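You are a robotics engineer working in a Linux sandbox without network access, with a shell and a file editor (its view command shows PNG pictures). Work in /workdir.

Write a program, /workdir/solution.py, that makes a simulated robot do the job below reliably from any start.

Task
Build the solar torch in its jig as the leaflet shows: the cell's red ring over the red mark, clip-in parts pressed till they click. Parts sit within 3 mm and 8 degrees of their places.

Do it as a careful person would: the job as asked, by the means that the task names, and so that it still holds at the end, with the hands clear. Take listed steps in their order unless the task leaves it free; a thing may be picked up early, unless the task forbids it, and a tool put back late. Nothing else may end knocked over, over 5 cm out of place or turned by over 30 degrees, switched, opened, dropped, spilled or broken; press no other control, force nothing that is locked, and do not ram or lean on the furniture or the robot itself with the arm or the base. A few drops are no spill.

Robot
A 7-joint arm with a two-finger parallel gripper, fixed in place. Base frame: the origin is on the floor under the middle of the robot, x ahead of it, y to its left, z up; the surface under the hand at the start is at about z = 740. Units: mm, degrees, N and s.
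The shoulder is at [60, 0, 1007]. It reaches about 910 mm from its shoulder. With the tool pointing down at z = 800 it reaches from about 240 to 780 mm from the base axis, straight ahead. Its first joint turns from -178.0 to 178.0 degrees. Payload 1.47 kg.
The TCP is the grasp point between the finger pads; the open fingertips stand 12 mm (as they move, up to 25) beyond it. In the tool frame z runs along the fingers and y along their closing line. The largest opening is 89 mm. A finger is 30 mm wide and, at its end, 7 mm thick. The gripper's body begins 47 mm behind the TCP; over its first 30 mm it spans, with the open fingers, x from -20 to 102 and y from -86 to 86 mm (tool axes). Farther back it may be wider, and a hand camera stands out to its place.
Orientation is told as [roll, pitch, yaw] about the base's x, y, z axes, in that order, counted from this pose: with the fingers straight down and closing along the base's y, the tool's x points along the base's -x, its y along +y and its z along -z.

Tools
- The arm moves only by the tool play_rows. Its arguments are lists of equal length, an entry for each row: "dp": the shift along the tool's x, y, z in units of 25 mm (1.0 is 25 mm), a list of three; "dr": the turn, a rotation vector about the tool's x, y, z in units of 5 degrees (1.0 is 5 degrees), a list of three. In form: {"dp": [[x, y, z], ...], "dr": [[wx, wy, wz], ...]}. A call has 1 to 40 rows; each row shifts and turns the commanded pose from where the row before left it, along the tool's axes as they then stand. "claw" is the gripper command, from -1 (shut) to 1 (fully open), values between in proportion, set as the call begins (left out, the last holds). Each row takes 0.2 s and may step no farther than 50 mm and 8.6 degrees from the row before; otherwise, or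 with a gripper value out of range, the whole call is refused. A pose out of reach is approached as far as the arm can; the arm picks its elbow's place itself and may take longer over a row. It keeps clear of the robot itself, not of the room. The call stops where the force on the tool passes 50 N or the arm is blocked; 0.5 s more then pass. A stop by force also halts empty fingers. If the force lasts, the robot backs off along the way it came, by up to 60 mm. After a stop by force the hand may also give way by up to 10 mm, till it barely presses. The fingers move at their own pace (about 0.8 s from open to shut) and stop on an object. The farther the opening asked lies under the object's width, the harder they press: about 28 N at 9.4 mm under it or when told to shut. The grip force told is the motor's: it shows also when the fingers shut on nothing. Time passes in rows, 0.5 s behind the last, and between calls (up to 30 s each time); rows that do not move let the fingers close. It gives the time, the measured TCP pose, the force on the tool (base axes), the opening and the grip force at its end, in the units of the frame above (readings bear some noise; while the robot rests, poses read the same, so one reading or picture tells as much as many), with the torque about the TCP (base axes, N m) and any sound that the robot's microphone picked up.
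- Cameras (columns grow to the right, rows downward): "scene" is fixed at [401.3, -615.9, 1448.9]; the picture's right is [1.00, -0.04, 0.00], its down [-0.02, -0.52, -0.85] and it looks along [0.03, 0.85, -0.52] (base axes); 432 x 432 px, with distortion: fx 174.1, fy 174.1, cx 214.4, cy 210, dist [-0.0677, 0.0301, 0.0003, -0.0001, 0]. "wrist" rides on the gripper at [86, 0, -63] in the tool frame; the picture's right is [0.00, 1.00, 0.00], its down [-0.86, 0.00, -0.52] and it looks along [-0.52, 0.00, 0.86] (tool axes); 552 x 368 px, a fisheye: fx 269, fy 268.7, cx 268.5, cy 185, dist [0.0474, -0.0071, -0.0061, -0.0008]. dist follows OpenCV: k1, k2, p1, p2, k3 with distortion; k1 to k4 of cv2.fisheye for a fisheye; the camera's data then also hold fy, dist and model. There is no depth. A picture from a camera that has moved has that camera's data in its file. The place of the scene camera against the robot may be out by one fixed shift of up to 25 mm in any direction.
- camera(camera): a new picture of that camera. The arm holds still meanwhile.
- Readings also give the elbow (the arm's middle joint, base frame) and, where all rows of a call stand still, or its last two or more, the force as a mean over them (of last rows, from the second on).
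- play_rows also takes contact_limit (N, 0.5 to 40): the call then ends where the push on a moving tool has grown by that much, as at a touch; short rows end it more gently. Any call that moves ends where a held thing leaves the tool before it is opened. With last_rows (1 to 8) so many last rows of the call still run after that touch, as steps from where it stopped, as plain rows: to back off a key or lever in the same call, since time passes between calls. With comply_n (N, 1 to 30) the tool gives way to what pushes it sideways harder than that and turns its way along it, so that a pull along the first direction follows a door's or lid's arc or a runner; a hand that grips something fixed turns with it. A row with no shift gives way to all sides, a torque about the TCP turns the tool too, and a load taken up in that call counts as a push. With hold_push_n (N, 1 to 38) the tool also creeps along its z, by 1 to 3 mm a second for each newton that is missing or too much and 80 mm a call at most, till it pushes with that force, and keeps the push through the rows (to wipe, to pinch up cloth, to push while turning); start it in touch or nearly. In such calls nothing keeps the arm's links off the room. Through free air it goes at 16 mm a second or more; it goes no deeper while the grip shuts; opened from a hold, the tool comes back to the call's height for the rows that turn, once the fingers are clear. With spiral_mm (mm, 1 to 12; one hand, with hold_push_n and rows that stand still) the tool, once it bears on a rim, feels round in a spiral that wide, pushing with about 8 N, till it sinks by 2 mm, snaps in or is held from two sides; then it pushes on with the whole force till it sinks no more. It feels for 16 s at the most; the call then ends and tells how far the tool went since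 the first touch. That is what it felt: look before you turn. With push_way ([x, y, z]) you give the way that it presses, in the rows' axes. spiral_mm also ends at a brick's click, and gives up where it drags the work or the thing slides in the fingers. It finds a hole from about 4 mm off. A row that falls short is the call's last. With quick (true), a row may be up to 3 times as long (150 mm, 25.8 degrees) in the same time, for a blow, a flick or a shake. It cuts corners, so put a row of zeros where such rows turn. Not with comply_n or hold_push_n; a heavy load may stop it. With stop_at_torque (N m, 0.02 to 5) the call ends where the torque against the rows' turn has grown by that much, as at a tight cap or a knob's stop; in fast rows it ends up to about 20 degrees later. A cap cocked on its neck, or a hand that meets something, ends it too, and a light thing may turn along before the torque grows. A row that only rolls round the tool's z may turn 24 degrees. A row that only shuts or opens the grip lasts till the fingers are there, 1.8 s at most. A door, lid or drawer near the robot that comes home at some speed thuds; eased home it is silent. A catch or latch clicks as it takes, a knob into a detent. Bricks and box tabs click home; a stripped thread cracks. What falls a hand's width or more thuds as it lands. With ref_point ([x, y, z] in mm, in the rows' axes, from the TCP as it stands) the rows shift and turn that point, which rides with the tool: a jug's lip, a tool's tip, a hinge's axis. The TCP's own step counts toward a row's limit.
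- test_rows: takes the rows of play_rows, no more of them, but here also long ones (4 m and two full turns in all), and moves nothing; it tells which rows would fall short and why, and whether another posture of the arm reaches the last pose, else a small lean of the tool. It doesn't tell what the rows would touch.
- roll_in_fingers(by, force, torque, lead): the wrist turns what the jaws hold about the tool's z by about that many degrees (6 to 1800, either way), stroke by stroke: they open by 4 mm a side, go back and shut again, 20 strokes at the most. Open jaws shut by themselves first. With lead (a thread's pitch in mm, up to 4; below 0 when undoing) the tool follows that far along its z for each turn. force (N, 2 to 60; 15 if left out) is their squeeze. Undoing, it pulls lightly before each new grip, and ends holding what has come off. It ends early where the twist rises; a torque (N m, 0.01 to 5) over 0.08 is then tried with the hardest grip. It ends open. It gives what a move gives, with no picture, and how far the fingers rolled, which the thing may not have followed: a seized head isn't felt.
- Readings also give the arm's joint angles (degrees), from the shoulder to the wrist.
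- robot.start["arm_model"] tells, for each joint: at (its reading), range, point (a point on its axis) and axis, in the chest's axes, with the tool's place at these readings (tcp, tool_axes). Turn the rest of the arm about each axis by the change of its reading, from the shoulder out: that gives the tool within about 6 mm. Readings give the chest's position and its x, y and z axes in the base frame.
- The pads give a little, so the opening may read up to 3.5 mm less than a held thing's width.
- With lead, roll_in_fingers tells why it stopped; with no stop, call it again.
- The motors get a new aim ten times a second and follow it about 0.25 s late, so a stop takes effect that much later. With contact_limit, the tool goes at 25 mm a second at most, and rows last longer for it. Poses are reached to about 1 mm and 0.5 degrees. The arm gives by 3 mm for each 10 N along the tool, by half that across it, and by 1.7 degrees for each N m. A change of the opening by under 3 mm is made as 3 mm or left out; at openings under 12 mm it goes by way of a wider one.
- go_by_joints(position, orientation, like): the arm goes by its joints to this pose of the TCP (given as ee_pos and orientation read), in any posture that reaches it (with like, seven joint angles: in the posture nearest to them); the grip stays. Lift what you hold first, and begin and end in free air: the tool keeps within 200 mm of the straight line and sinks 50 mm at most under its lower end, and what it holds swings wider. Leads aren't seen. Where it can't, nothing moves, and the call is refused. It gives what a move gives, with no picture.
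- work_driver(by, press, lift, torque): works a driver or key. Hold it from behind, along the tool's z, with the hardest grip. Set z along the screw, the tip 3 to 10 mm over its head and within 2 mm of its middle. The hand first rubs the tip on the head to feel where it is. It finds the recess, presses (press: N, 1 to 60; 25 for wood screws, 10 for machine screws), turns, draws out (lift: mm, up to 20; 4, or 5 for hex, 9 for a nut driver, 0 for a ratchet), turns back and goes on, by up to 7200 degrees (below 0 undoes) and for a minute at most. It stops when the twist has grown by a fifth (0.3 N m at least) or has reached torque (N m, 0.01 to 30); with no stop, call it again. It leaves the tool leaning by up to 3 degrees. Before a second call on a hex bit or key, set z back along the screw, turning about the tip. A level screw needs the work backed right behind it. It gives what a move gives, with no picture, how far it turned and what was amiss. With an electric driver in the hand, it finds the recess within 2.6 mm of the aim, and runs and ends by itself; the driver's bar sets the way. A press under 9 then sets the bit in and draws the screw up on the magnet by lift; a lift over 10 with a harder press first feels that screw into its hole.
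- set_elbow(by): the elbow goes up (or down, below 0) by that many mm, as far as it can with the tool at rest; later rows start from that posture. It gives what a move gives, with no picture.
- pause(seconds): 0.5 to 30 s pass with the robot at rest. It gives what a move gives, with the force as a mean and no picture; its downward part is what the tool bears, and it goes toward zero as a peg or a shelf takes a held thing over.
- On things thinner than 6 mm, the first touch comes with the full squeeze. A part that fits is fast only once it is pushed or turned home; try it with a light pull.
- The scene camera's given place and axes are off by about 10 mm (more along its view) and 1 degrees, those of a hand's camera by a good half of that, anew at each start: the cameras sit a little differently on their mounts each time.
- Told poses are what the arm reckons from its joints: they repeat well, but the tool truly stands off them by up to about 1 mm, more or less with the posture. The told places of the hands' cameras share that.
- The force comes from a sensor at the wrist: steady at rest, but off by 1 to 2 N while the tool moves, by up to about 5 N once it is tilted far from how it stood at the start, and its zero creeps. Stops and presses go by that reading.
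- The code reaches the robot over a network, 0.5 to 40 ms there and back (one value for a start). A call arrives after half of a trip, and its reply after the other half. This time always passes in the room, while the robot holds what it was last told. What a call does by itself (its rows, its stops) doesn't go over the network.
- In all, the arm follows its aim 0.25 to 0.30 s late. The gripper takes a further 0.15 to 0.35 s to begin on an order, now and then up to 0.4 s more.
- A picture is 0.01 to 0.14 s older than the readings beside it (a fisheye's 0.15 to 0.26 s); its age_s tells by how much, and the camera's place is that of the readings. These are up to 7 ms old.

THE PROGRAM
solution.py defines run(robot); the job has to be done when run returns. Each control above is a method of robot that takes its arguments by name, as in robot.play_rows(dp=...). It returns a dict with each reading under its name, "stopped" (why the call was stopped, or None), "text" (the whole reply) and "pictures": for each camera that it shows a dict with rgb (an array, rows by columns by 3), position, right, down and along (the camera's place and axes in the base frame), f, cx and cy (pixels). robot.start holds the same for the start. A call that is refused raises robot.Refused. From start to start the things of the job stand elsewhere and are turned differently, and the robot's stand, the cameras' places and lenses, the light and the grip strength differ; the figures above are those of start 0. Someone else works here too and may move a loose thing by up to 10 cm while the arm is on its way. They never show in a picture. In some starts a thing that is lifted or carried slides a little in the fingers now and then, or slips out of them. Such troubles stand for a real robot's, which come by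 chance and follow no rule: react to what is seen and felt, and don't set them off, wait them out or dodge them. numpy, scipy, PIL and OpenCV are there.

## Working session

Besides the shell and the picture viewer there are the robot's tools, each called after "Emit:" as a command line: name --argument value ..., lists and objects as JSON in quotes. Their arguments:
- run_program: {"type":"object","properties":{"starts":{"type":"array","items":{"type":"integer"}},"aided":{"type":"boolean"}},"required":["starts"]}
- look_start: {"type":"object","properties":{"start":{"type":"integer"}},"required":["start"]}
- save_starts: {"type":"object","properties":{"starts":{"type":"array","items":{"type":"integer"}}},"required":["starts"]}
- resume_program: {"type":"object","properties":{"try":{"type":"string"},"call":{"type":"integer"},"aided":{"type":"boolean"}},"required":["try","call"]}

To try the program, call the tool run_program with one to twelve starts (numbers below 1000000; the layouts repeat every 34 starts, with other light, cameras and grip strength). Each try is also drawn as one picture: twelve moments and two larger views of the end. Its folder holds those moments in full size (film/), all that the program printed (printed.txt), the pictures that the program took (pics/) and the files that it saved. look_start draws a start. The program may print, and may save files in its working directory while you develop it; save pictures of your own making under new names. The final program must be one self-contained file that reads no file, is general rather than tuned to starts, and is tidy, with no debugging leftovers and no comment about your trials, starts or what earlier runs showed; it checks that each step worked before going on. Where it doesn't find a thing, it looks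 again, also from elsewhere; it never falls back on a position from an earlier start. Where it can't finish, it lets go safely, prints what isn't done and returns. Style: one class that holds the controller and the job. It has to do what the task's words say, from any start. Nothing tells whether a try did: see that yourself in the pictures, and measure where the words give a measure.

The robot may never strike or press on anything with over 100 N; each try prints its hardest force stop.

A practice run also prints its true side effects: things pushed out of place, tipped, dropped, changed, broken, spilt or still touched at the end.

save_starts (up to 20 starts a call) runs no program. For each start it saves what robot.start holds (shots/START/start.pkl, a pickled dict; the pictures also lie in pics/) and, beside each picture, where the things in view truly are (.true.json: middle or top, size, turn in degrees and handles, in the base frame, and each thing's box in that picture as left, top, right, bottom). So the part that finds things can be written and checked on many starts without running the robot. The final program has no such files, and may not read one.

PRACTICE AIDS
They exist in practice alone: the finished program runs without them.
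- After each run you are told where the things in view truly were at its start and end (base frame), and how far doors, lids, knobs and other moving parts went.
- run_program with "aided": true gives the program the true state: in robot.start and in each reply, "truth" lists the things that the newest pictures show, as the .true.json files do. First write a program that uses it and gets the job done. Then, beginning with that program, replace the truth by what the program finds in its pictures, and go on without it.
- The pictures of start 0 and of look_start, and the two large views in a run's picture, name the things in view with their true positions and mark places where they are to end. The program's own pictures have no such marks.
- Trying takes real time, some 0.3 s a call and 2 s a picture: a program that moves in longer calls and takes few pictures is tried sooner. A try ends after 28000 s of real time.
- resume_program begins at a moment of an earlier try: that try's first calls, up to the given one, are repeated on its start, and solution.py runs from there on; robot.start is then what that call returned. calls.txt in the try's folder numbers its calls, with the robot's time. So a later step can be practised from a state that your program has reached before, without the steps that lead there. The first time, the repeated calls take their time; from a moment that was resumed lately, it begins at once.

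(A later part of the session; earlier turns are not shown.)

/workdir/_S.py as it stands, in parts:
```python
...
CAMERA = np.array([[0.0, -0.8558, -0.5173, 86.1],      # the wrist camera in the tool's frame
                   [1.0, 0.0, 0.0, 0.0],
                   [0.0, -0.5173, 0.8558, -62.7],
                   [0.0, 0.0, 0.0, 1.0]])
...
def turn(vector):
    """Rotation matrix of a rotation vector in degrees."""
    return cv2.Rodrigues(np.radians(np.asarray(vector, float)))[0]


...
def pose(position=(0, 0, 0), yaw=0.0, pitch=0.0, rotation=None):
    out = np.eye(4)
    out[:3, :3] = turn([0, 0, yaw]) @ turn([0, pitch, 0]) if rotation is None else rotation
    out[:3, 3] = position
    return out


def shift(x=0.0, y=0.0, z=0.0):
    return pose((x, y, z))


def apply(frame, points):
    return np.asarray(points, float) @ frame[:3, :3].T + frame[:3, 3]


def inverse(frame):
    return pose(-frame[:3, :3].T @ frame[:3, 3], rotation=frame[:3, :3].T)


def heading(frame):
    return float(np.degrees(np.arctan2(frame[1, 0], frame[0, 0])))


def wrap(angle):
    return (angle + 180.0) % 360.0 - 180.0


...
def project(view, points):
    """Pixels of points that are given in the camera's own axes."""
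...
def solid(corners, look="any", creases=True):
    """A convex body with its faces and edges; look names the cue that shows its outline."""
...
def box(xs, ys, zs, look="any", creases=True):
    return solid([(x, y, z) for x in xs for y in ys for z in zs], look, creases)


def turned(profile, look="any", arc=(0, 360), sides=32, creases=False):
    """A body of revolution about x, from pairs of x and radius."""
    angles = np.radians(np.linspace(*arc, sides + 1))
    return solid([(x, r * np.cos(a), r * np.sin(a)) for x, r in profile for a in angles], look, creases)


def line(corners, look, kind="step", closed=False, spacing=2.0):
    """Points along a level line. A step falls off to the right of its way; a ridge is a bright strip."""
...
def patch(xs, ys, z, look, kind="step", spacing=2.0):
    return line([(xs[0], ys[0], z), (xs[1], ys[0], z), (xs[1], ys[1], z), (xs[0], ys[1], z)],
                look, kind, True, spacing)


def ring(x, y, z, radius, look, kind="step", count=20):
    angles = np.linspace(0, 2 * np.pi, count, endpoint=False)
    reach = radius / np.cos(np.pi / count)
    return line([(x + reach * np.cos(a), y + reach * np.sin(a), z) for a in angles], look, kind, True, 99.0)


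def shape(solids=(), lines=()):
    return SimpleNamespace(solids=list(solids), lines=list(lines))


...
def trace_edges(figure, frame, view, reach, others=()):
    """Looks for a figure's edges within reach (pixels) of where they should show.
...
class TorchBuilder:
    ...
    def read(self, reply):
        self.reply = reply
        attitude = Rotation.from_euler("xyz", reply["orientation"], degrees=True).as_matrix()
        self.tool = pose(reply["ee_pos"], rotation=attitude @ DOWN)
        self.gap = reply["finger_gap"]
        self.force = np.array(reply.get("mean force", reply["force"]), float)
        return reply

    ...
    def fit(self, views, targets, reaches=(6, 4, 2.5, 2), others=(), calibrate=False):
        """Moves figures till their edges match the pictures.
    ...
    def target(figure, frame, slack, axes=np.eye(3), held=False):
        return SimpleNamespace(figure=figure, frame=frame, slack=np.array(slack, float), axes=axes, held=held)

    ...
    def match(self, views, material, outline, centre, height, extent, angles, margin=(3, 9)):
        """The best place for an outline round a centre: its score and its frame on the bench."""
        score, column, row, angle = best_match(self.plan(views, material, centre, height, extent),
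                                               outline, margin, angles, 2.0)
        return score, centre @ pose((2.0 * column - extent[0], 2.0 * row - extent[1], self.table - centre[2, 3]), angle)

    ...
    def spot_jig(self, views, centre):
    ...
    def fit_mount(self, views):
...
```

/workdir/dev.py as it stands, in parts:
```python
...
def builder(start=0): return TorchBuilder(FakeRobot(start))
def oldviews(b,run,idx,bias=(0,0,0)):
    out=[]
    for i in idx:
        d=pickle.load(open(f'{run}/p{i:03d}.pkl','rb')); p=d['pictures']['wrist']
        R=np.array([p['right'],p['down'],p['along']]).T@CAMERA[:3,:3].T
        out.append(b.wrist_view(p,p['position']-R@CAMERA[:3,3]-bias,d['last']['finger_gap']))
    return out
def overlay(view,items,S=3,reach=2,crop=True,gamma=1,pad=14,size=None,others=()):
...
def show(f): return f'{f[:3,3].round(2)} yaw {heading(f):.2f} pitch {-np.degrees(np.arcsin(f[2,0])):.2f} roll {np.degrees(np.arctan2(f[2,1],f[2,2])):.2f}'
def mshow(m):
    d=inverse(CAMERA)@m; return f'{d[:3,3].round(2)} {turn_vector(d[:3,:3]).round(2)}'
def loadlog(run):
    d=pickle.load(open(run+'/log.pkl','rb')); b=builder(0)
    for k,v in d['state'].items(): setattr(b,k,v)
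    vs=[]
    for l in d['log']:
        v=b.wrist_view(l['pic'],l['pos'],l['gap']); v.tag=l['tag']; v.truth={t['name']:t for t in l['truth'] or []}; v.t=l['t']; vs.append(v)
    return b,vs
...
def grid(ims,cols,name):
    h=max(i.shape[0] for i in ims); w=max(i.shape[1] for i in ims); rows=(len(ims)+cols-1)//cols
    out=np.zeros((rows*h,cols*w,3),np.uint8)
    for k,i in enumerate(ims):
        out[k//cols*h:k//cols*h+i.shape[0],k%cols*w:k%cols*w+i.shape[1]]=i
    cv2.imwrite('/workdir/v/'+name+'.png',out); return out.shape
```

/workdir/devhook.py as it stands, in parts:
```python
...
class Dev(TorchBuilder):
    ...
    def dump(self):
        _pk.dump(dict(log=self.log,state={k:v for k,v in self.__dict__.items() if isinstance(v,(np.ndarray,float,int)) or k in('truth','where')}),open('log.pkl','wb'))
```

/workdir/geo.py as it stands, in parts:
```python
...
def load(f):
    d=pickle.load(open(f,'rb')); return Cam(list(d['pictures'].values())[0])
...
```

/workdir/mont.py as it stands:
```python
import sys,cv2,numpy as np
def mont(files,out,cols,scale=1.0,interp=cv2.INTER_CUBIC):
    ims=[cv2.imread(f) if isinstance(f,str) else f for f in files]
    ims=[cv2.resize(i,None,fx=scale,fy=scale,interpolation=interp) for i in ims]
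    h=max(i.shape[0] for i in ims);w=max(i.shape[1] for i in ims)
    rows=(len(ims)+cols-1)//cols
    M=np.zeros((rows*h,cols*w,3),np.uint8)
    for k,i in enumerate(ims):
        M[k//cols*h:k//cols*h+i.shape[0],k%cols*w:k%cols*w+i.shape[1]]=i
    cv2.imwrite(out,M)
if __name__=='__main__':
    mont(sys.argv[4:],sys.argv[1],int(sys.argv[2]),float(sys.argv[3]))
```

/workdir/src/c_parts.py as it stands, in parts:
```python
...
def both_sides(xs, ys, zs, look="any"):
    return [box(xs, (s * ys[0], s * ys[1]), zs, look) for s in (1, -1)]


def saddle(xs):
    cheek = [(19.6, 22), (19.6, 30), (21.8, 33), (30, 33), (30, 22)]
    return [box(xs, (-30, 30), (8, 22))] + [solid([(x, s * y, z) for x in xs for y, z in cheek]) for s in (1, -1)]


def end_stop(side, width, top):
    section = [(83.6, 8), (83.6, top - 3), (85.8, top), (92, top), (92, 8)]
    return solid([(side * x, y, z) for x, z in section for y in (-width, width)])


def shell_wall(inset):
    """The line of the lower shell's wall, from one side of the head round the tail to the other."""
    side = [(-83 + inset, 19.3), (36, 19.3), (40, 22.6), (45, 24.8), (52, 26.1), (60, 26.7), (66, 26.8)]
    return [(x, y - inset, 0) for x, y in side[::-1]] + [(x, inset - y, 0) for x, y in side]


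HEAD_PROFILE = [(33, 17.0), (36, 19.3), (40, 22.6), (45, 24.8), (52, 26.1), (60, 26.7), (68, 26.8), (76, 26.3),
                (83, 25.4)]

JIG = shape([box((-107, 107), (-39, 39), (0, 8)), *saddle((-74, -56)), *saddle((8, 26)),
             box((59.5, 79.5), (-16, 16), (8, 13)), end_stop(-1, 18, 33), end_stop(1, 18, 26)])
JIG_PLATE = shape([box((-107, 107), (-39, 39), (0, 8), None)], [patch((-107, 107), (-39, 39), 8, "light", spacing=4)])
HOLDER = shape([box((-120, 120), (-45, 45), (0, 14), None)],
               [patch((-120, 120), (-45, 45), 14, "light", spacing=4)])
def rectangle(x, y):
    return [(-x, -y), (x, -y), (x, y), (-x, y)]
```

View /workdir/v/a.png

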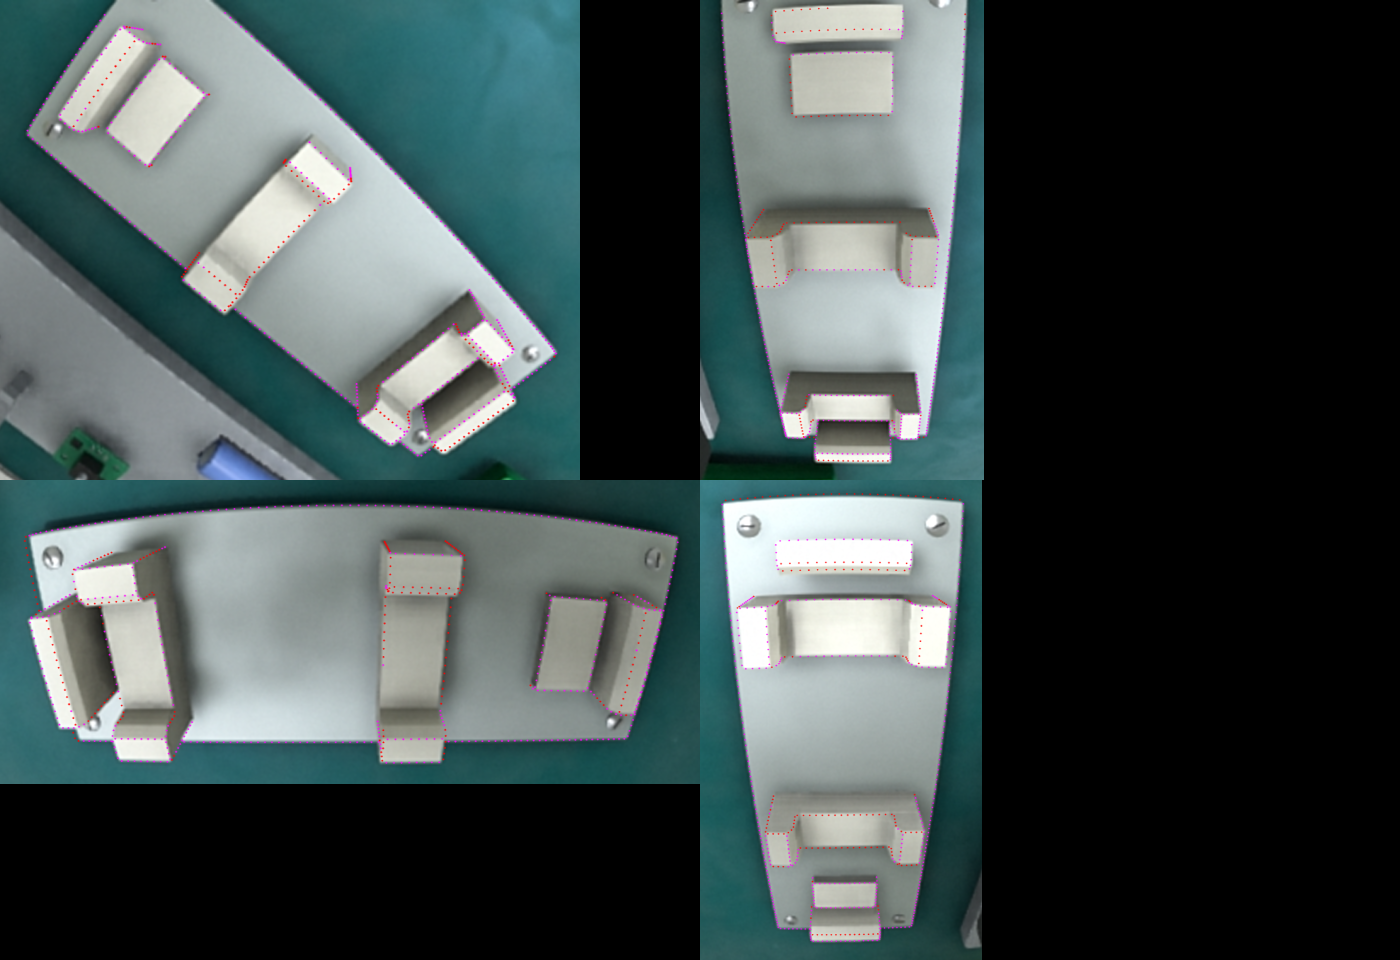

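```bash
cd /workdir && cat > refine.py <<'EOF'
"""Joint fit of a figure's dimensions (knots per axis) over many runs."""
from dev import *
def refine(items,fig,knots,sym='y',calib=False,slack=(3,3,3,0,0,1),iters=3,reach=2,prior=1.0,others=lambda b:()):
    # items: list of (builder, views, frame); knots: {axis:[values]}
    K=[(a,k) for a,ks in knots.items() for k in ks]; n=len(K); d=np.zeros(n)
    sl=np.array(list(slack)+[8*calib]*3+[1.5*calib]*3,float); fr=np.flatnonzero(sl)
    H=np.eye(n)/prior**2; g=np.zeros(n); data=[]
    for b,views,frame in items:
        rows=[]
        for v in views:
            v.pose=v.tool@b.mount
            t=trace_edges(fig,frame,v,reach,[(v.hand,v.tool),*others(b)])
            if not len(t): continue
            def res(P,F=frame,M=b.mount): return ((project(v,apply(inverse(v.tool@M)@F,P))-t[:,3:5])*t[:,5:7]).sum(1)
            r=res(t[:,:3]); J=[]
            for a,k in K:
                ax='xyz'.index(a.lower()); P=t[:,:3].copy(); c=P[:,ax]
                m=np.abs((np.abs(c) if a.isupper() else c)-k)<2e-3
                P[m,ax]+=.01*(np.sign(c[m]) if a.isupper() else 1); J.append((res(P)-r)/.01)
            for i in fr:
                s=np.zeros(12); s[i]=.01
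                G=pose(frame[:3,3]); F=G@pose(s[:3],rotation=turn(s[3:6]))@inverse(G)@frame
                J.append((res(t[:,:3],F,b.mount@pose(s[6:9],rotation=turn(s[9:])))-r)/.01)
            rows.append(np.column_stack([r,t[:,7],*J]))
        data.append(np.vstack(rows))
    X=[np.zeros(len(fr)) for _ in data]
    for sc in (1,.7,.5,.5,.5,.5):
        H=np.eye(n)/prior**2; g=np.zeros(n); keep=[]
        for D,x in zip(data,X):
            r,w,A,B=D[:,0],D[:,1],D[:,2:2+n],D[:,2+n:]
            e=r+A@d+B@x; W=.25*w/(1+(e/sc)**2)**2
            Hb=np.linalg.inv(B.T@(B*W[:,None])+np.diag(1/sl[fr]**2)); C=A.T@(B*W[:,None]); gb=B.T@(W*r)
            H+=A.T@(A*W[:,None])-C@Hb@C.T; g+=A.T@(W*r)-C@Hb@gb; keep.append((Hb,C,gb))
        d=-np.linalg.solve(H,g); X=[-Hb@(gb+C.T@d) for Hb,C,gb in keep]
    sd=np.sqrt(np.diag(np.linalg.inv(H)))
    for a in knots: print(a,' '.join(f'{k:g}>{k+dd:.2f}({s:.2f})' for (aa,k),dd,s in zip(K,d,sd) if aa==a))
    e=np.concatenate([D[:,0]+D[:,2:2+n]@d+D[:,2+n:]@x for D,x in zip(data,X)]); w=np.concatenate([D[:,1] for D in data])
    print('median miss',np.median(np.abs(e[w>.5])).round(3),'n',(w>.5).sum())
    return X
def runs(pat='runs/01[01]_*'): return [(r,*loadlog(r)) for r in sorted(glob.glob(pat))]
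EOF
cat > t1.py <<'EOF'
from refine import *
R=runs()
def saddle2(xs,o):
    cheek = [(19.6+o, 22+o), (19.6+o, 30+o), (21.8+o, 33+o), (30+o, 33+o), (30+o, 22+o)]
    return [box(xs, (-30-o, 30+o), (8, 22+o))] + [solid([(x, s * y, z) for x in xs for y, z in cheek]) for s in (1, -1)]
def stop2(side,width,top,o):
    section = [(83.6+o, 8), (83.6+o, top - 3), (85.8+o, top), (92+o, top), (92+o, 8)]
    return solid([(side * x, y, z) for x, z in section for y in (-width, width)])
fig=shape([box((-107, 107), (-39, 39), (0, 8)), *saddle2((-74, -56),0), *saddle2((7.5, 25.5),.01),
             box((59.5, 79.5), (-16, 16), (8, 13)), stop2(-1, 18, 33.02,0), stop2(1, 18.01, 26,0)])
X=refine([(b,vs[1:9],b.jig) for r,b,vs in R],fig,dict(X=[107],x=[-74,-56,7.5,25.5,59.5,79.5,83.6,85.8,92,-83.6,-85.8,-92],Y=[39,30,30.01,19.6,19.61,21.8,21.81,16,18,18.01],z=[0,13,22,22.01,30,30.01,33,33.01,33.02,30.02,26,23]),calib=True)
for (r,b,vs),x in zip(R,X): print(r[-8:],(b.jig[:3,3]+x[:3]).round(2),round(heading(b.jig)+x[3],2),x[4:].round(2))
EOF
time python3 t1.py
```

```text
X 107>107.49(0.09)
x -74>-74.86(0.07) -56>-56.86(0.06) 7.5>7.00(0.04) 25.5>24.99(0.04) 59.5>59.90(0.07) 79.5>79.81(0.09) 83.6>83.52(0.10) 85.8>85.66(0.11) 92>92.80(0.09) -83.6>-83.52(0.13) -85.8>-85.61(0.09) -92>-92.88(0.09)
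Y 39>39.66(0.03) 30>29.95(0.04) 30.01>29.98(0.04) 19.6>19.02(0.07) 19.61>19.12(0.08) 21.8>21.84(0.05) 21.81>21.87(0.05) 16>15.89(0.04) 18>18.00(0.04) 18.01>18.02(0.04)
z 0>3.36(0.51) 13>13.39(0.11) 22>22.79(0.10) 22.01>22.65(0.10) 30>30.63(0.43) 30.01>30.90(0.42) 33>34.08(0.10) 33.01>34.16(0.10) 33.02>35.10(0.11) 30.02>30.02(1.00) 26>26.36(0.13) 23>23.24(0.94)
median miss 0.208 n 66080
0_start0 [607.34 -20.79 739.69] -89.99 [-0.08  0.55 -1.07  0.13  0.04 -0.05]
0_start1 [ 127.23 -507.09  740.01] 179.9 [-0.02  0.26 -1.09  0.06  0.01 -0.21]
_start33 [556.97  77.9  741.84] -89.97 [ 0.01  0.6  -1.37  0.12 -0.    0.03]
_start14 [ 127.63 -507.55  740.45] 179.82 [ 0.07  0.59 -0.93  0.15 -0.02 -0.05]
_start18 [556.71  77.8  740.25] -89.98 [ 0.2   0.26 -1.31  0.05 -0.07  0.02]
_start19 [556.9  177.37 740.01] -90.09 [-0.27  0.39 -1.26  0.09  0.11 -0.21]
1_start2 [  77.27 -506.96  740.11] 179.98 [-0.15  0.57 -0.99  0.14  0.07 -0.15]
_start22 [607.8  127.53 740.22] -90.06 [ 0.21  0.35 -1.18  0.06 -0.07 -0.09]
_start25 [607.26 178.05 739.87] -90.14 [-0.12  0.49 -0.84  0.13  0.04 -0.02]
_start26 [ 127.96 -506.3   739.99] 179.89 [-0.36  0.52 -1.07  0.13  0.11 -0.17]
_start27 [558.1  127.25 740.  ] -89.94 [-0.26  0.38 -1.33  0.08  0.08 -0.13]
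1_start3 [ 176.84 -506.87  739.85] 179.97 [-0.4   0.47 -1.25  0.09  0.13 -0.23]
_start30 [557.35  77.32 740.4 ] -89.92 [ 0.02  0.22 -1.39  0.01 -0.04 -0.14]
1_start5 [555.78  77.1  741.32] -89.89 [ 0.04  0.45 -1.06  0.14 -0.01 -0.08]
1_start9 [556.49  78.16 739.23] -89.3 [ 0.14  0.4  -1.02  0.1  -0.02 -0.13]
real	0m5.:00s
user	0m4.913s
sys	0m1.435s
```

```bash
cd /workdir && python3 - <<'EOF'
import re
s=open('src/c_parts.py').read()
s=s.replace('''    cheek = [(19.6, 22), (19.6, 30), (21.8, 33), (30, 33), (30, 22)]
    return [box(xs, (-30, 30), (8, 22))]''','''    cheek = [(19.1, 22.7), (19.1, 31), (21.9, 34.1), (30, 34.1), (30, 22.7)]
    return [box(xs, (-30, 30), (8, 22.7))]''')
s=s.replace('''    section = [(83.6, 8), (83.6, top - 3), (85.8, top), (92, top), (92, 8)]
    return solid([(side * x, y, z) for x, z in section for y in (-width, width)])''','''    section = [(83.5, 8), (83.5, top - 3), (85.6, top), (92.9, top), (92.9, 8)]
    return solid([(side * x, y, z) for x, z in section for y in (-18, 18)])''').replace('def end_stop(side, width, top)','def end_stop(side, top)')
a=s.index('JIG = shape'); b=s.index('HOLDER = ')
s=s[:a]+'''JIG = shape([box((-107.5, 107.5), (-39.6, 39.6), (0, 8), None), *saddle((-74.9, -56.9)), *saddle((7, 25)),
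             box((59.9, 79.9), (-16, 16), (8, 13.4)), end_stop(-1, 35.1), end_stop(1, 26.4)],
            [patch((-107.5, 107.5), (-39.6, 39.6), 8, "light", spacing=2.5)])
JIG_PLATE = shape([], [patch((-107.5, 107.5), (-39.6, 39.6), 8, "light", spacing=4)])
'''+s[b:]
open('src/c_parts.py','w').write(s)
EOF
cat > t1.py <<'EOF'
from refine import *
R=runs()
for r,b,vs in R:
    b.mount=CAMERA.copy(); j=b.fit_mount(vs[1:9]); 
    # per view residual pose
    out=[]
    for v in vs[1:9]:
        t=b.fit([v],[b.target(JIG,b.jig,(3,3,3,0,0,1))],(2,2)); out.append([*(t.frame[:3,3]-b.jig[:3,3]),wrap(heading(t.frame)-heading(b.jig))])
    print(r[-8:],show(b.jig)[:36],mshow(b.mount),round(j.score,2),np.std(out,0).round(2))
    d=pickle.load(open(r+'/log.pkl','rb')); d['state'].update(mount=b.mount,jig=b.jig,table=b.table); pickle.dump(d,open(r+'/log.pkl','wb'))
X=refine([(b,vs[1:9],b.jig) for r,b,vs in R],JIG,dict(X=[107.5],x=[-74.9,-56.9,7,25,59.9,79.9,83.5,85.6,92.9,-83.5,-85.6,-92.9],Y=[39.6,30,19.1,21.9,16,18],z=[13.4,22.7,31,34.1,35.1,26.4]),calib=True)
EOF
time python3 t1.py
```

```text
0_start0 [607.36 -20.81 739.62] yaw -89.95 pi [ 5.1  -0.13 -2.32] [-0.13 -0.47  0.18] 0.89 [0.1  0.08 0.24 0.04]
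0_start1 [ 127.22 -507.1   739.96] yaw 179.86 [-5.31  4.41  3.61] [0.23 0.1  0.14] 0.89 [0.11 0.12 0.16 0.02]
_start33 [556.97  77.84 740.2 ] yaw -89.94 pi [ 1.12 -5.14 -1.49] [ 0.01 -0.08  0.14] 0.83 [0.3  0.14 0.11 0.04]
_start14 [ 127.59 -507.57  740.35] yaw 179.90 [ 1.59  4.34 -3.59] [-0.4  -0.23  0.53] 0.83 [0.13 0.09 0.16 0.05]
_start18 [556.72  77.8  740.21] yaw -89.99 pi [-4.47 -3.58  0.98] [0.39 0.18 0.36] 0.89 [0.08 0.12 0.12 0.04]
_start19 [556.91 177.36 740.  ] yaw -90.06 pi [ 4.5  -2.26 -0.87] [-0.12  0.2   0.32] 0.86 [0.11 0.15 0.08 0.03]
1_start2 [  77.27 -506.97  740.07] yaw -179.9 [ 1.15  2.79 15.68] [ 0.11  0.4  -0.29] 0.88 [0.08 0.05 0.19 0.04]
_start22 [607.81 127.5  740.16] yaw -90.04 pi [-1.18 -2.89  2.18] [-0.32  0.46 -0.15] 0.87 [0.11 0.17 0.15 0.04]
_start25 [607.26 178.04 739.82] yaw -90.16 pi [-4.76  0.83  0.18] [0.24 0.24 0.43] 0.87 [0.04 0.07 0.17 0.04]
_start26 [ 127.94 -506.34  740.04] yaw 179.93 [ 1.46 -2.1  -0.76] [ 0.09  0.22 -0.12] 0.81 [0.1  0.16 0.13 0.04]
_start27 [558.1  127.25 740.01] yaw -89.91 pi [-3.03 -1.94 -6.09] [0.4  0.02 0.23] 0.88 [0.15 0.12 0.16 0.05]
1_start3 [ 176.82 -506.89  739.86] yaw 179.97 [-5.76  1.18 -3.46] [-0.13 -0.54 -0.03] 0.86 [0.04 0.07 0.18 0.05]
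_start30 [557.36  77.31 740.41] yaw -89.90 pi [-12.23   0.     4.43] [-0.37 -0.14  0.05] 0.9 [0.11 0.12 0.13 0.04]
1_start5 [555.8  77.1 741.2] yaw -89.90 pitch [ 4.71 -2.21  4.3 ] [0.76 0.54 0.3 ] 0.85 [0.22 0.11 0.43 0.04]
1_start9 [556.5   78.12 739.15] yaw -89.28 pi [ 0.95 -0.98  6.64] [-0.01  0.5  -0.6 ] 0.83 [0.18 0.24 0.19 0.06]
X 107.5>107.68(0.08)
x -74.9>-74.94(0.07) -56.9>-56.92(0.06) 7>6.92(0.04) 25>24.91(0.04) 59.9>59.86(0.07) 79.9>79.78(0.08) 83.5>83.44(0.10) 85.6>85.61(0.11) 92.9>92.80(0.09) -83.5>-83.47(0.09) -85.6>-85.68(0.08) -92.9>-92.96(0.09)
Y 39.6>39.81(0.03) 30>29.96(0.03) 19.1>19.04(0.03) 21.9>21.85(0.03) 16>15.90(0.04) 18>17.99(0.03)
z 13.4>13.74(0.11) 22.7>23.14(0.08) 31>31.48(0.13) 34.1>34.55(0.08) 35.1>35.52(0.10) 26.4>26.70(0.12)
median miss 0.197 n 68228
real	0m15.881s
user	0m14.618s
sys	0m1.585s
```

```bash
cd /workdir && cat >> src/c_parts.py <<'EOF'


def half_shell(side, look):
    """The outside of a shell: side is -1 for the lower one and 1 for the upper one."""
    section = [(19.0, 0), (19.0, 11), (17.5, 15.5), (13, 18)]
    body = solid([(x, s * y, side * z) for x in (-83, 36) for s in (1, -1) for y, z in section], look, False)
    return [body, turned(HEAD_PROFILE, look, (0, 180 * side), 16)]


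GREEN = shape(half_shell(-1, "leaf"), [line(shell_wall(0.9), "green", "ridge")])
YELLOW = shape(half_shell(1, "yellow"), [ring(15, 0, 17.5, 4, "dark")])
EOF
cat > t1.py <<'EOF'
from dev import *
b=builder(6)
vj=oldviews(b,'runs/008_start6',range(20,32))
b.jig=pose((557,78,740),-90)
import json
sc=b.spot_jig(vj[:1],pose((560,80,740))); print(None if sc is None else show(sc))
b.jig=sc if sc is not None else b.jig; b.jig[2,3]=740
j=b.fit_mount(vj); print(show(b.jig),mshow(b.mount),j.score)
vg=oldviews(b,'runs/008_start6',range(0,20))
T={t['name']:t for t in json.load(open('shots/6/pics/000_scene.true.json'))['things']}
g=T['green torch shell']; print(g)
f=pose((*g['centre'][:2],762.5),g['yaw'],-4.2)
t=b.fit(vg,[b.target(GREEN,f,(5,5,3,3,3,3))]); print(show(t.frame),t.score)
pickle.dump((b.mount,b.jig,t.frame),open('v/s6.pk','wb'))
print(grid([overlay(vg[i],[(GREEN,t.frame)],S=4,size=(700,500),gamma=.7) for i in (1,5,9,14)],2,'a'))
EOF
python3 t1.py
```

```text
[555.9  -27.69 734.86] yaw -89.97 pitch -0.00 roll 0.00
[557.24 -23.03 738.56] yaw -89.89 pitch -0.00 roll 0.00 [ 2.44 -3.61 -5.45] [-0.62 -0.44 -0.39] 0.8545737146352567
{'name': 'green torch shell', 'centre': [487.0, 147.0, 751.0], 'size': [166.0, 54.0, 30.0], 'yaw': -14.0, 'tilt': 4, 'foot_top_z': [731.0, 772.0], 'box': [210, 284, 254, 335]}
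[487.12 146.52 761.94] yaw -13.60 pitch -4.22 roll -1.15 0.4819479143747848
(1000, 1400, 3)
```

View /workdir/v/a.png

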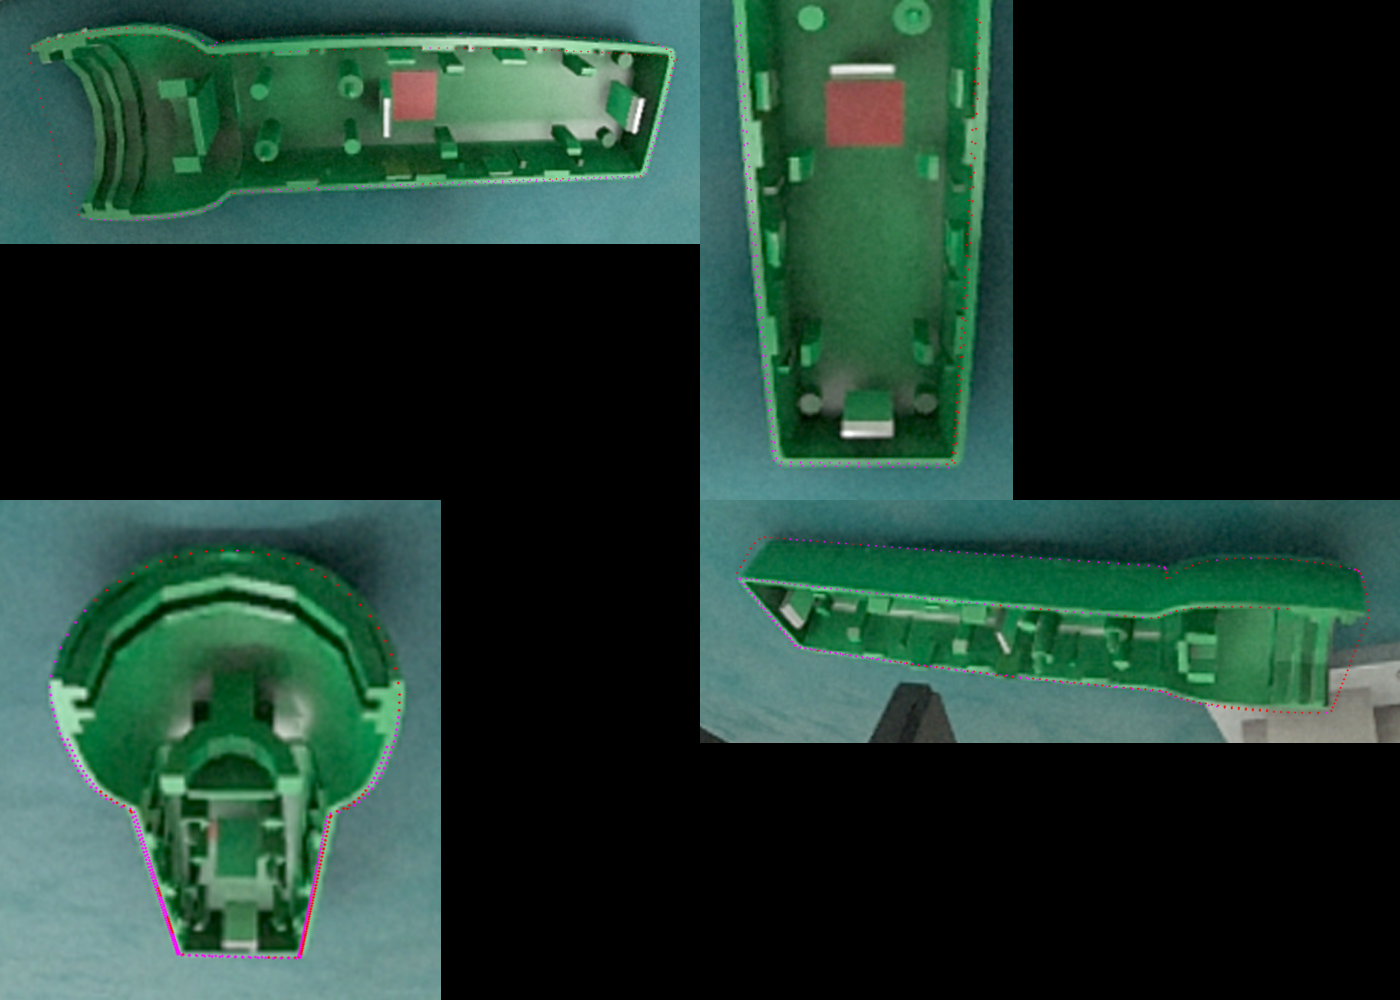

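```bash
cd /workdir && python3 - <<'EOF'
s=open('src/c_parts.py').read()
a=s.index('def half_shell')
s=s[:a]+'''def half_shell(side, look):
    """The outside of a shell: side is -1 for the lower one and 1 for the upper one."""
    section = [(19.3, 0), (19.3, 11), (17.5, 15.5), (13, 17.5)]
    body = solid([(x, s * y, side * z) for x in (-83, 36) for s in (1, -1) for y, z in section], look, False)
    return [body, turned(HEAD_PROFILE, look, (0, 180 * side), 16)]


SHELL_OUTLINE = [(x, y) for x, y, _ in shell_wall(0)] + [(83, -25), (83, 25)]
GREEN = shape([*both_sides((-83, 36), (17.5, 19.3), (-17, -0.3), None), box((-5.5, -3.5), (-5, 5), (-17, -0.7), None)],
              [line(shell_wall(0.9), "green", "ridge"), patch((-18, -6.01), (-6, 6), -16, "red", spacing=1.0),
               *(line([(x, -4, -0.4), (x, 4, -0.4)], "light", "ridge", spacing=0.7) for x in (-73.8, -4.6))])
YELLOW = shape(half_shell(1, "yellow"), [ring(15, 0, 17.51, 4, "dark")])
CELL = shape([turned([(-32.5, 9), (32.5, 9)], "any")])
BOARD = shape([box((-6, 6), (-6, 6), (1.6, 8), None)], [patch((-15.5, 15.5), (-13.5, 13.5), 1.6, "green", spacing=1.5)])
PANEL = shape([], [patch((-32, 32), (-13, 13), 3, "dark")])
'''
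open('src/c_parts.py','w').write(s)
EOF
cat > t1.py <<'EOF'
from refine import *
R=runs()
def tr(b,n): t=b.truth[n]; return np.array(t['centre']),t['yaw']
items={k:[] for k in 'gyh'}
for r,b,vs in R:
    ov=vs[9:12]; out=r[-8:]
    for key,name,mat,fig,z,p,h in (('g','green torch shell','green',GREEN,23,-4.2,15),('y','yellow torch shell','yellow',YELLOW,0,0,12)):
        sc,f=b.match(ov,mat,SHELL_OUTLINE,b.jig,h,(420,300),range(0,360,6))
        c,y=tr(b,name)
        V=[v for v in vs if v.tag==name]
        t=b.fit(V,[b.target(fig,f@pose((0,0,z),0,p),(6,6,0,0,0,5))],(10,6,4,2.5,2))
        out+=f' |{key} {sc:.2f} {(f[:2,3]-c[:2]).round(0)} {wrap(heading(f)-y):.0f} > {(t.frame[:2,3]-c[:2]).round(1)} {wrap(heading(t.frame)-y):.1f} {t.score:.2f}'
        items[key].append((b,V+[v for v in vs if v.tag!=name and np.linalg.norm(v.pose[:3,3]-c)<260],t.frame))
    print(out)
pickle.dump(items,open('v/items.pk','wb'))
EOF
time python3 t1.py
```

```text
0_start0 |g 0.43 [0. 7.] -170 > [-1.5  4.4] -169.0 0.11 |y 0.68 [2. 1.] 2 > [1.2 1.3] 0.6 0.60
0_start1 |g 0.63 [0. 2.] 2 > [-0.4  0.8] -0.0 0.60 |y 0.69 [ 0. -1.] -0 > [-0.8 -0.7] -0.2 0.61
_start33 |g 0.48 [ 1. -0.] 1 > [-1.3 -0.1] 0.5 0.62 |y 0.67 [7. 9.] -3 > [3.8 6.1] -0.2 0.37
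_start14 |g 0.50 [2. 0.] 1 > [-0.1  2. ] 0.3 0.57 |y 0.68 [-2.  2.] -0 > [-0.7  0.1] -0.0 0.57
_start18 |g 0.41 [-1. -0.] 3 > [-1.8  0. ] 0.6 0.59 |y 0.64 [-0. -1.] -1 > [-0.5 -0. ] 0.5 0.57
_start19 |g 0.51 [-2.  0.] 2 > [-1.3 -1. ] 0.4 0.67 |y 0.66 [-0. -1.] -3 > [ 0.1 -1.1] 0.2 0.56
1_start2 |g 0.41 [1. 0.] 2 > [-1.  1.] -0.4 0.62 |y 0.66 [0. 1.] 2 > [-0.3 -0.1] 0.4 0.52
_start22 |g 0.49 [-1.  1.] 4 > [-0.1 -0.1] 0.0 0.56 |y 0.70 [-0. -0.] -1 > [ 1.  -0.3] -0.1 0.51
_start25 |g 0.51 [-0.  0.] -1 > [-1.5  0.8] 0.2 0.68 |y 0.66 [ 3. -1.] 3 > [ 1.1 -0.6] -0.3 0.57
_start26 |g 0.62 [-0.  1.] -1 > [0.6 2.2] -0.3 0.64 |y 0.58 [3. 3.] -177 > [2.1 3.3] -176.0 0.18
_start27 |g 0.66 [-1.  1.] 3 > [0.1 0.6] 0.3 0.69 |y 0.67 [1. 0.] 0 > [ 1.4 -1.8] -0.2 0.50
1_start3 |g 0.44 [1. 1.] 2 > [-1.3  0.6] -0.4 0.68 |y 0.73 [1. 0.] 3 > [-0.4  0.8] 0.2 0.61
_start30 |g 0.63 [-3. -1.] 2 > [-1.3 -0.2] 0.6 0.61 |y 0.67 [-0. -2.] 4 > [1.  0.4] -0.9 0.63
1_start5 |g 0.69 [-2.  0.] 3 > [-2.4 -1.5] 0.2 0.71 |y 0.65 [-4.  2.] -3 > [-1.2 -0.3] -0.5 0.61
1_start9 |g 0.70 [-2. -1.] 2 > [-1.2  0.1] 0.9 0.58 |y 0.59 [ 3. -3.] -0 > [ 0.1 -0.4] 0.9 0.51
real	0m14.901s
user	0m11.876s
sys	0m3.295s
```

```bash
cd /workdir && cat > t2.py <<'EOF'
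from refine import *
items=pickle.load(open('v/items.pk','rb'))
ims=[]
for k,i in (('g',0),('g',4),('g',13),('y',2),('y',9),('y',1)):
    b,V,f=items[k][i]
    ims.append(overlay(V[0],[(GREEN if k=='g' else YELLOW,f)],S=3,size=(240,640),gamma=.8))
print(grid(ims,6,'a'))
EOF
python3 t2.py
```

```text
(640, 1440, 3)
```

View /workdir/v/a.png

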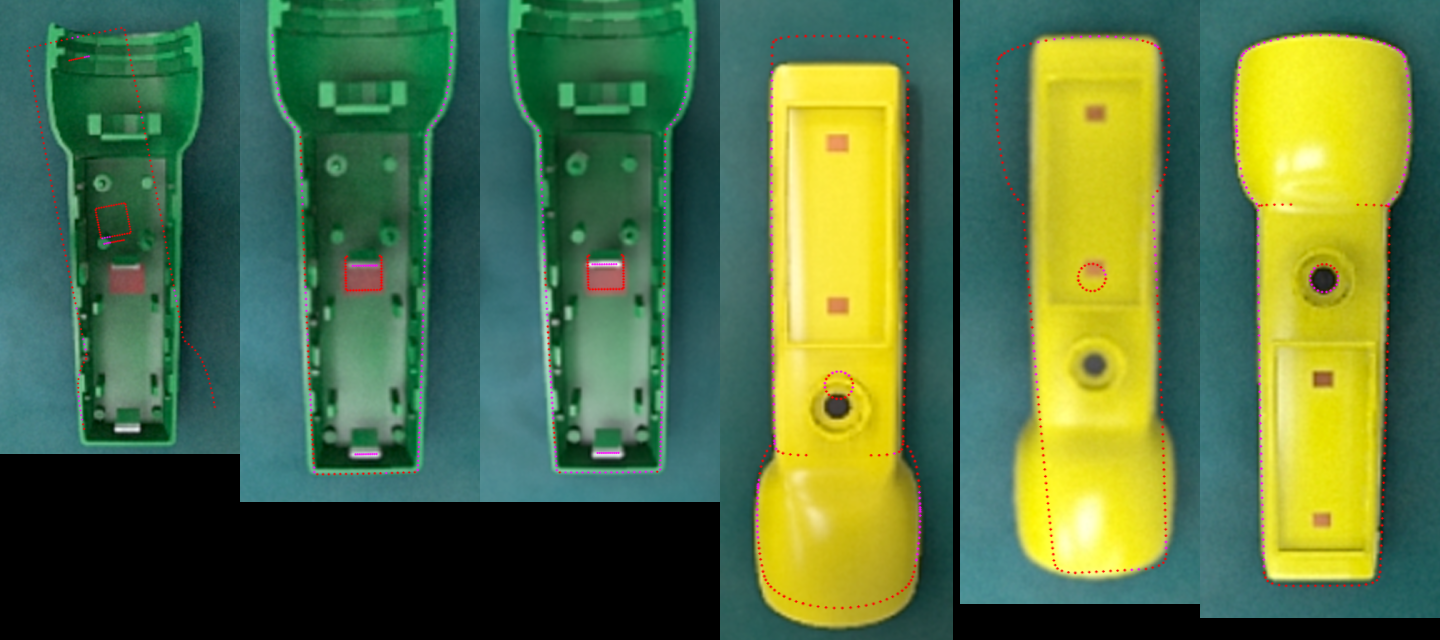

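```bash
cd /workdir && python3 - <<'EOF'
s=open('src/c_parts.py').read()
s=s.replace('''YELLOW = shape(half_shell(1, "yellow"), [ring(15, 0, 17.51, 4, "dark")])''','''YELLOW = shape(half_shell(1, "yellow"), [ring(15, 0, 17.51, 4, "dark"),
                                         *(patch((x - 2.5, x + 2.5), (-2.5, 2.5), 17.52, "red", spacing=0.8)
                                           for x in (-59, -15))])''')
open('src/c_parts.py','w').write(s)
EOF
cat > t1.py <<'EOF'
from refine import *
R=runs()
def tr(b,n): t=b.truth[n]; return np.array(t['centre']),t['yaw']
items={k:[] for k in 'gy'}
for r,b,vs in R:
    for key,name,fig,z,p in (('g','green torch shell',GREEN,23,-4.2),('y','yellow torch shell',YELLOW,0,0)):
        c,y=tr(b,name)
        V=[v for v in vs if v.tag==name or np.linalg.norm(v.pose[:3,3]-c)<260]
        t=b.fit(V,[b.target(fig,pose((*c[:2],b.table+z),y,p),(6,6,2,1,1,5))],(4,2.5,2))
        items[key].append((b,V,t.frame)); print(key,len(V),show(t.frame),round(t.frame[2,3]-b.table,2),round(t.score,2)) if r[-1] in '019' else 0
pickle.dump(items,open('v/items.pk','wb'))
refine(items['g'],GREEN,dict(x=[-82.1,-18,-6.01,-73.8,-4.6],Y=[18.4,6],z=[-16,-0.4]),slack=(3,3,3,1,1,1),reach=3)
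refine(items['y'],YELLOW,dict(x=[-83,83,-61.5,-56.5,-17.5,-12.5],Y=[19.3,17.5,13,2.5],z=[11,15.5,17.5,17.51,17.52]),slack=(3,3,0,0,0,1),reach=3)
EOF
time python3 t1.py
```

```text
g 4 [567.51 182.77 761.98] yaw 8.31 pitch -4.13 roll 0.55 22.37 0.68
y 6 [ 572.35 -196.88  738.87] yaw -37.57 pitch -0.38 roll -0.16 -0.75 0.63
g 5 [ 312.34 -535.17  761.92] yaw -92.19 pitch -4.12 roll 0.21 21.95 0.59
y 9 [ -80.6  -548.51  740.14] yaw -96.48 pitch 0.25 roll 0.05 0.18 0.68
g 4 [550.03 390.16 764.22] yaw 16.36 pitch -4.42 roll 0.02 24.22 0.69
y 10 [607.26   5.28 739.4 ] yaw 3.26 pitch -0.29 roll -0.16 -0.6 0.58
g 8 [590.59 261.56 762.48] yaw -1.54 pitch -4.37 roll 0.39 22.07 0.59
y 10 [ 541.13 -103.24  740.37] yaw 8.00 pitch -0.39 roll -1.04 -0.04 0.68
g 8 [627.27 264.15 762.67] yaw 5.92 pitch -4.50 roll -0.27 23.52 0.52
y 7 [ 544.28 -119.47  738.93] yaw -16.07 pitch -0.60 roll -0.97 -0.22 0.55
x -82.1>-81.39(0.22) -18>-19.21(0.22) -6.01>-6.29(0.33) -73.8>-74.05(0.27) -4.6>-4.30(0.21)
Y 18.4>18.88(0.04) 6>7.15(0.09)
z -16>-14.85(0.24) -0.4>-0.22(0.25)
median miss 0.25 n 8307
x -83>-82.02(0.17) 83>83.54(0.12) -61.5>-61.59(0.18) -56.5>-56.62(0.18) -17.5>-16.53(0.16) -12.5>-11.73(0.15)
Y 19.3>19.43(0.06) 17.5>17.63(0.32) 13>13.00(1.00) 2.5>2.94(0.08)
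z 11>9.17(0.69) 15.5>16.17(0.35) 17.5>16.35(0.30) 17.51>17.33(0.17) 17.52>17.66(0.12)
median miss 0.365 n 11964
real	0m7.446s
user	0m5.784s
sys	0m1.758s
```

```bash
cd /workdir && python3 - <<'EOF'
s=open('src/c_parts.py').read()
s=s.replace('side = [(-83 + inset, 19.3), (36, 19.3), (40, 22.6)','side = [(-82.4 + inset, 19.8), (36, 19.8), (40, 22.8)')
s=s.replace('patch((-18, -6.01), (-6, 6), -16,','patch((-19.3, -6.2), (-7.1, 7.1), -15,').replace('for x in (-73.8, -4.6)','for x in (-74, -4.3)').replace('-0.4), (x, 4, -0.4)','-0.2), (x, 4, -0.2)')
s=s.replace('section = [(19.3, 0), (19.3, 11), (17.5, 15.5), (13, 17.5)]','section = [(19.7, 0), (19.3, 9), (17.5, 14.5), (13, 17)]').replace('for x in (-83, 36) for s','for x in (-82.3, 36) for s')
s=s.replace('(x - 2.5, x + 2.5), (-2.5, 2.5), 17.52','(x - 2.5, x + 2.5), (-3, 3), 17.52').replace('(-59, -15)','(-59.3, -14.3)').replace('(17.5, 19.3), (-17','(18, 19.8), (-17')
open('src/c_parts.py','w').write(s)
s=open('t1.py').read()
s=s.replace("x=[-82.1,-18,-6.01,-73.8,-4.6],Y=[18.4,6],z=[-16,-0.4]","x=[-81.5,-19.3,-6.2,-74,-4.3,36,40,45,52,60,66],Y=[18.9,7.1,21.9,23.9,25.2,25.8,25.9],z=[-15,-0.2]").replace("x=[-83,83,-61.5,-56.5,-17.5,-12.5],Y=[19.3,17.5,13,2.5],z=[11,15.5,17.5,17.51,17.52]","x=[-82.3,83,-61.8,-56.8,-16.8,-11.8],Y=[19.7,19.3,17.5,13,3],z=[9,14.5,17,17.51,17.52]").replace("if r[-1] in '019' else 0","if 0 else 0").replace("reach=3","reach=2")
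open('t1.py','w').write(s)
EOF
python3 t1.py; cat > t2.py <<'EOF'
from refine import *
R=runs()
items={k:[] for k in 'cbp'};ims=[]
for r,b,vs in R:
    t=b.truth['torch parts holder']; c=np.array(t['centre'])
    ov=vs[9:12]
    hd=heading(b.jig); sg=np.sign((inverse(b.jig)@[*c,1])[1])
    sc,f=b.match(ov,'grey',rectangle(120,45),b.jig@shift(y=sg*150),14,(260,160),range(-15,16,3))
    V=[v for v in vs if v.tag=='holder']
    h=b.fit(ov+V,[b.target(HOLDER,f,(8,8,0,0,0,4))],(8,5,3,2))
    out=f'{r[-8:]} {sg} {sc:.2f} {h.score:.2f} {apply(inverse(h.frame),c)[:2].round(1)} {wrap(heading(h.frame)-t["yaw"]):.1f}'
    for key,fig,off,sl in (('c',CELL,(-75,-24,18),(3,3,0,0,0,3)),('b',BOARD,(-6,20,22),(3,3,0,0,0,3)),('p',PANEL,(-76,22,22),(3,3,0,0,0,3))):
        p=b.fit(V,[b.target(fig,h.frame@shift(*off),sl)],(4,2.5,2)); l=inverse(h.frame)@p.frame
        out+=f' |{key} {l[:2,3].round(1)} {heading(l):.1f} {p.score:.2f}'
        items[key].append((b,[v for v in vs if np.linalg.norm(v.pose[:3,3]-p.frame[:3,3])<240],p.frame))
    print(out)
pickle.dump(items,open('v/items2.pk','wb'))
for k,fig in (('c',CELL),('b',BOARD),('p',PANEL)):
    for i in (0,7):
        b,V,f=items[k][i]; v=[v for v in V if v.tag=='holder'][0]
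        ims.append(overlay(v,[(fig,f)],S=5,size=(300,480),gamma=.8,pad=8))
grid(ims,6,'a')
EOF
python3 t2.py
```

```text
x -81.5>-81.40(0.25) -19.3>-19.20(0.24) -6.2>-6.89(0.30) -74>-74.05(0.29) -4.3>-4.26(0.24) 36>36.00(1.00) 40>40.00(1.00) 45>45.00(1.00) 52>52.00(1.00) 60>60.00(1.00) 66>66.00(1.00)
Y 18.9>18.93(0.04) 7.1>7.16(0.08) 21.9>21.90(1.00) 23.9>23.90(1.00) 25.2>25.20(1.00) 25.8>25.80(1.00) 25.9>25.90(1.00)
z -15>-14.65(0.21) -0.2>-0.17(0.25)
median miss 0.235 n 8316
x -82.3>-81.62(0.16) 83>83.54(0.11) -61.8>-61.44(0.16) -56.8>-56.52(0.16) -16.8>-16.35(0.14) -11.8>-11.58(0.14)
Y 19.7>19.75(0.06) 19.3>18.81(0.12) 17.5>17.56(0.32) 13>13.02(0.99) 3>2.99(0.07)
z 9>8.95(0.93) 14.5>15.81(0.36) 17>16.34(0.24) 17.51>17.16(0.16) 17.52>17.56(0.11)
median miss 0.294 n 11911
0_start0 1.0 0.85 0.88 [2.5 0. ] -0.2 |c [-74.2 -24.2] 0.1 0.91 |b [-4.5 20.2] 0.1 1.00 |p [-74.5  22.1] 0.0 0.96
0_start1 1.0 0.89 0.95 [-1.   0.3] -0.1 |c [-74.5 -24. ] -0.0 0.88 |b [-5.1 20.2] 0.1 1.00 |p [-74.9  22.2] -0.0 1.00
_start33 1.0 0.92 0.95 [-0.2  0.1] 0.1 |c [-74.7 -24. ] 0.1 0.84 |b [-5.3 20.1] 0.1 1.00 |p [-75.   22.1] -0.0 0.99
_start14 1.0 0.91 0.89 [-0.2 -0.7] 0.0 |c [-74.5 -24.2] 0.1 0.87 |b [-5.2 20. ] 0.3 1.00 |p [-74.9  22. ] 0.0 1.00
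_start18 1.0 0.90 0.94 [0.5 0.3] -0.4 |c [-74.6 -23.8] 0.0 0.80 |b [-5.2 20.4] 0.1 0.99 |p [-74.9  22.4] 0.0 1.00
_start19 1.0 0.91 0.94 [-0.4 -0.3] 0.4 |c [-74.8 -24. ] 0.1 0.83 |b [-5.6 20. ] 0.1 1.00 |p [-75.2  22. ] 0.0 0.96
1_start2 1.0 0.90 0.86 [-0.7  0.5] -0.5 |c [-75.8 -23.8] -0.0 0.97 |b [-5.2 20.4] 0.0 1.00 |p [-75.1  22.4] 0.0 1.00
_start22 1.0 0.85 0.96 [-0.4 -0.7] -0.5 |c [-74.6 -24.2] 0.1 0.88 |b [-4.9 20. ] 0.0 0.99 |p [-74.8  22. ] 0.1 1.00
_start25 1.0 0.91 0.96 [ 0.8 -0.6] -0.2 |c [-75.3 -24.1] -0.0 0.81 |b [-4.9 20.1] -0.0 1.00 |p [-74.6  22.1] 0.0 0.99
_start26 1.0 0.90 0.63 [1.6 0.4] 0.1 |c [-74. -24.] 0.3 0.74 |b [-4.4 20.4] 0.3 0.99 |p [-74.1  22.2] 0.3 0.90
_start27 1.0 0.85 0.92 [-0.2 -1.8] 0.0 |c [-75.1 -24.4] 0.0 0.78 |b [-4.8 19.8] 0.1 1.00 |p [-74.6  21.9] 0.0 1.00
1_start3 1.0 0.89 0.96 [ 0. -0.] 0.2 |c [-74.7 -23.9] -0.0 0.79 |b [-4.5 20.3] 0.2 1.00 |p [-74.1  22.2] -0.0 1.00
_start30 1.0 0.91 0.92 [-0.7 -0.1] 0.2 |c [-74.8 -23.9] 0.1 0.80 |b [-5.2 20.4] 0.0 1.00 |p [-75.1  22.3] -0.1 1.00
1_start5 1.0 0.88 0.81 [-0.3  1.5] 0.5 |c [-74.9 -23.4] -0.0 0.78 |b [-6.1 20.4] 0.1 1.00 |p [-75.8  22.4] 0.0 0.84
1_start9 1.0 0.85 0.54 [0.5 0.5] 0.4 |c [-74.7 -23.9] -0.0 0.80 |b [-5.4 20.1] -0.0 1.00 |p [-75.2  22.1] 0.1 1.00
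```

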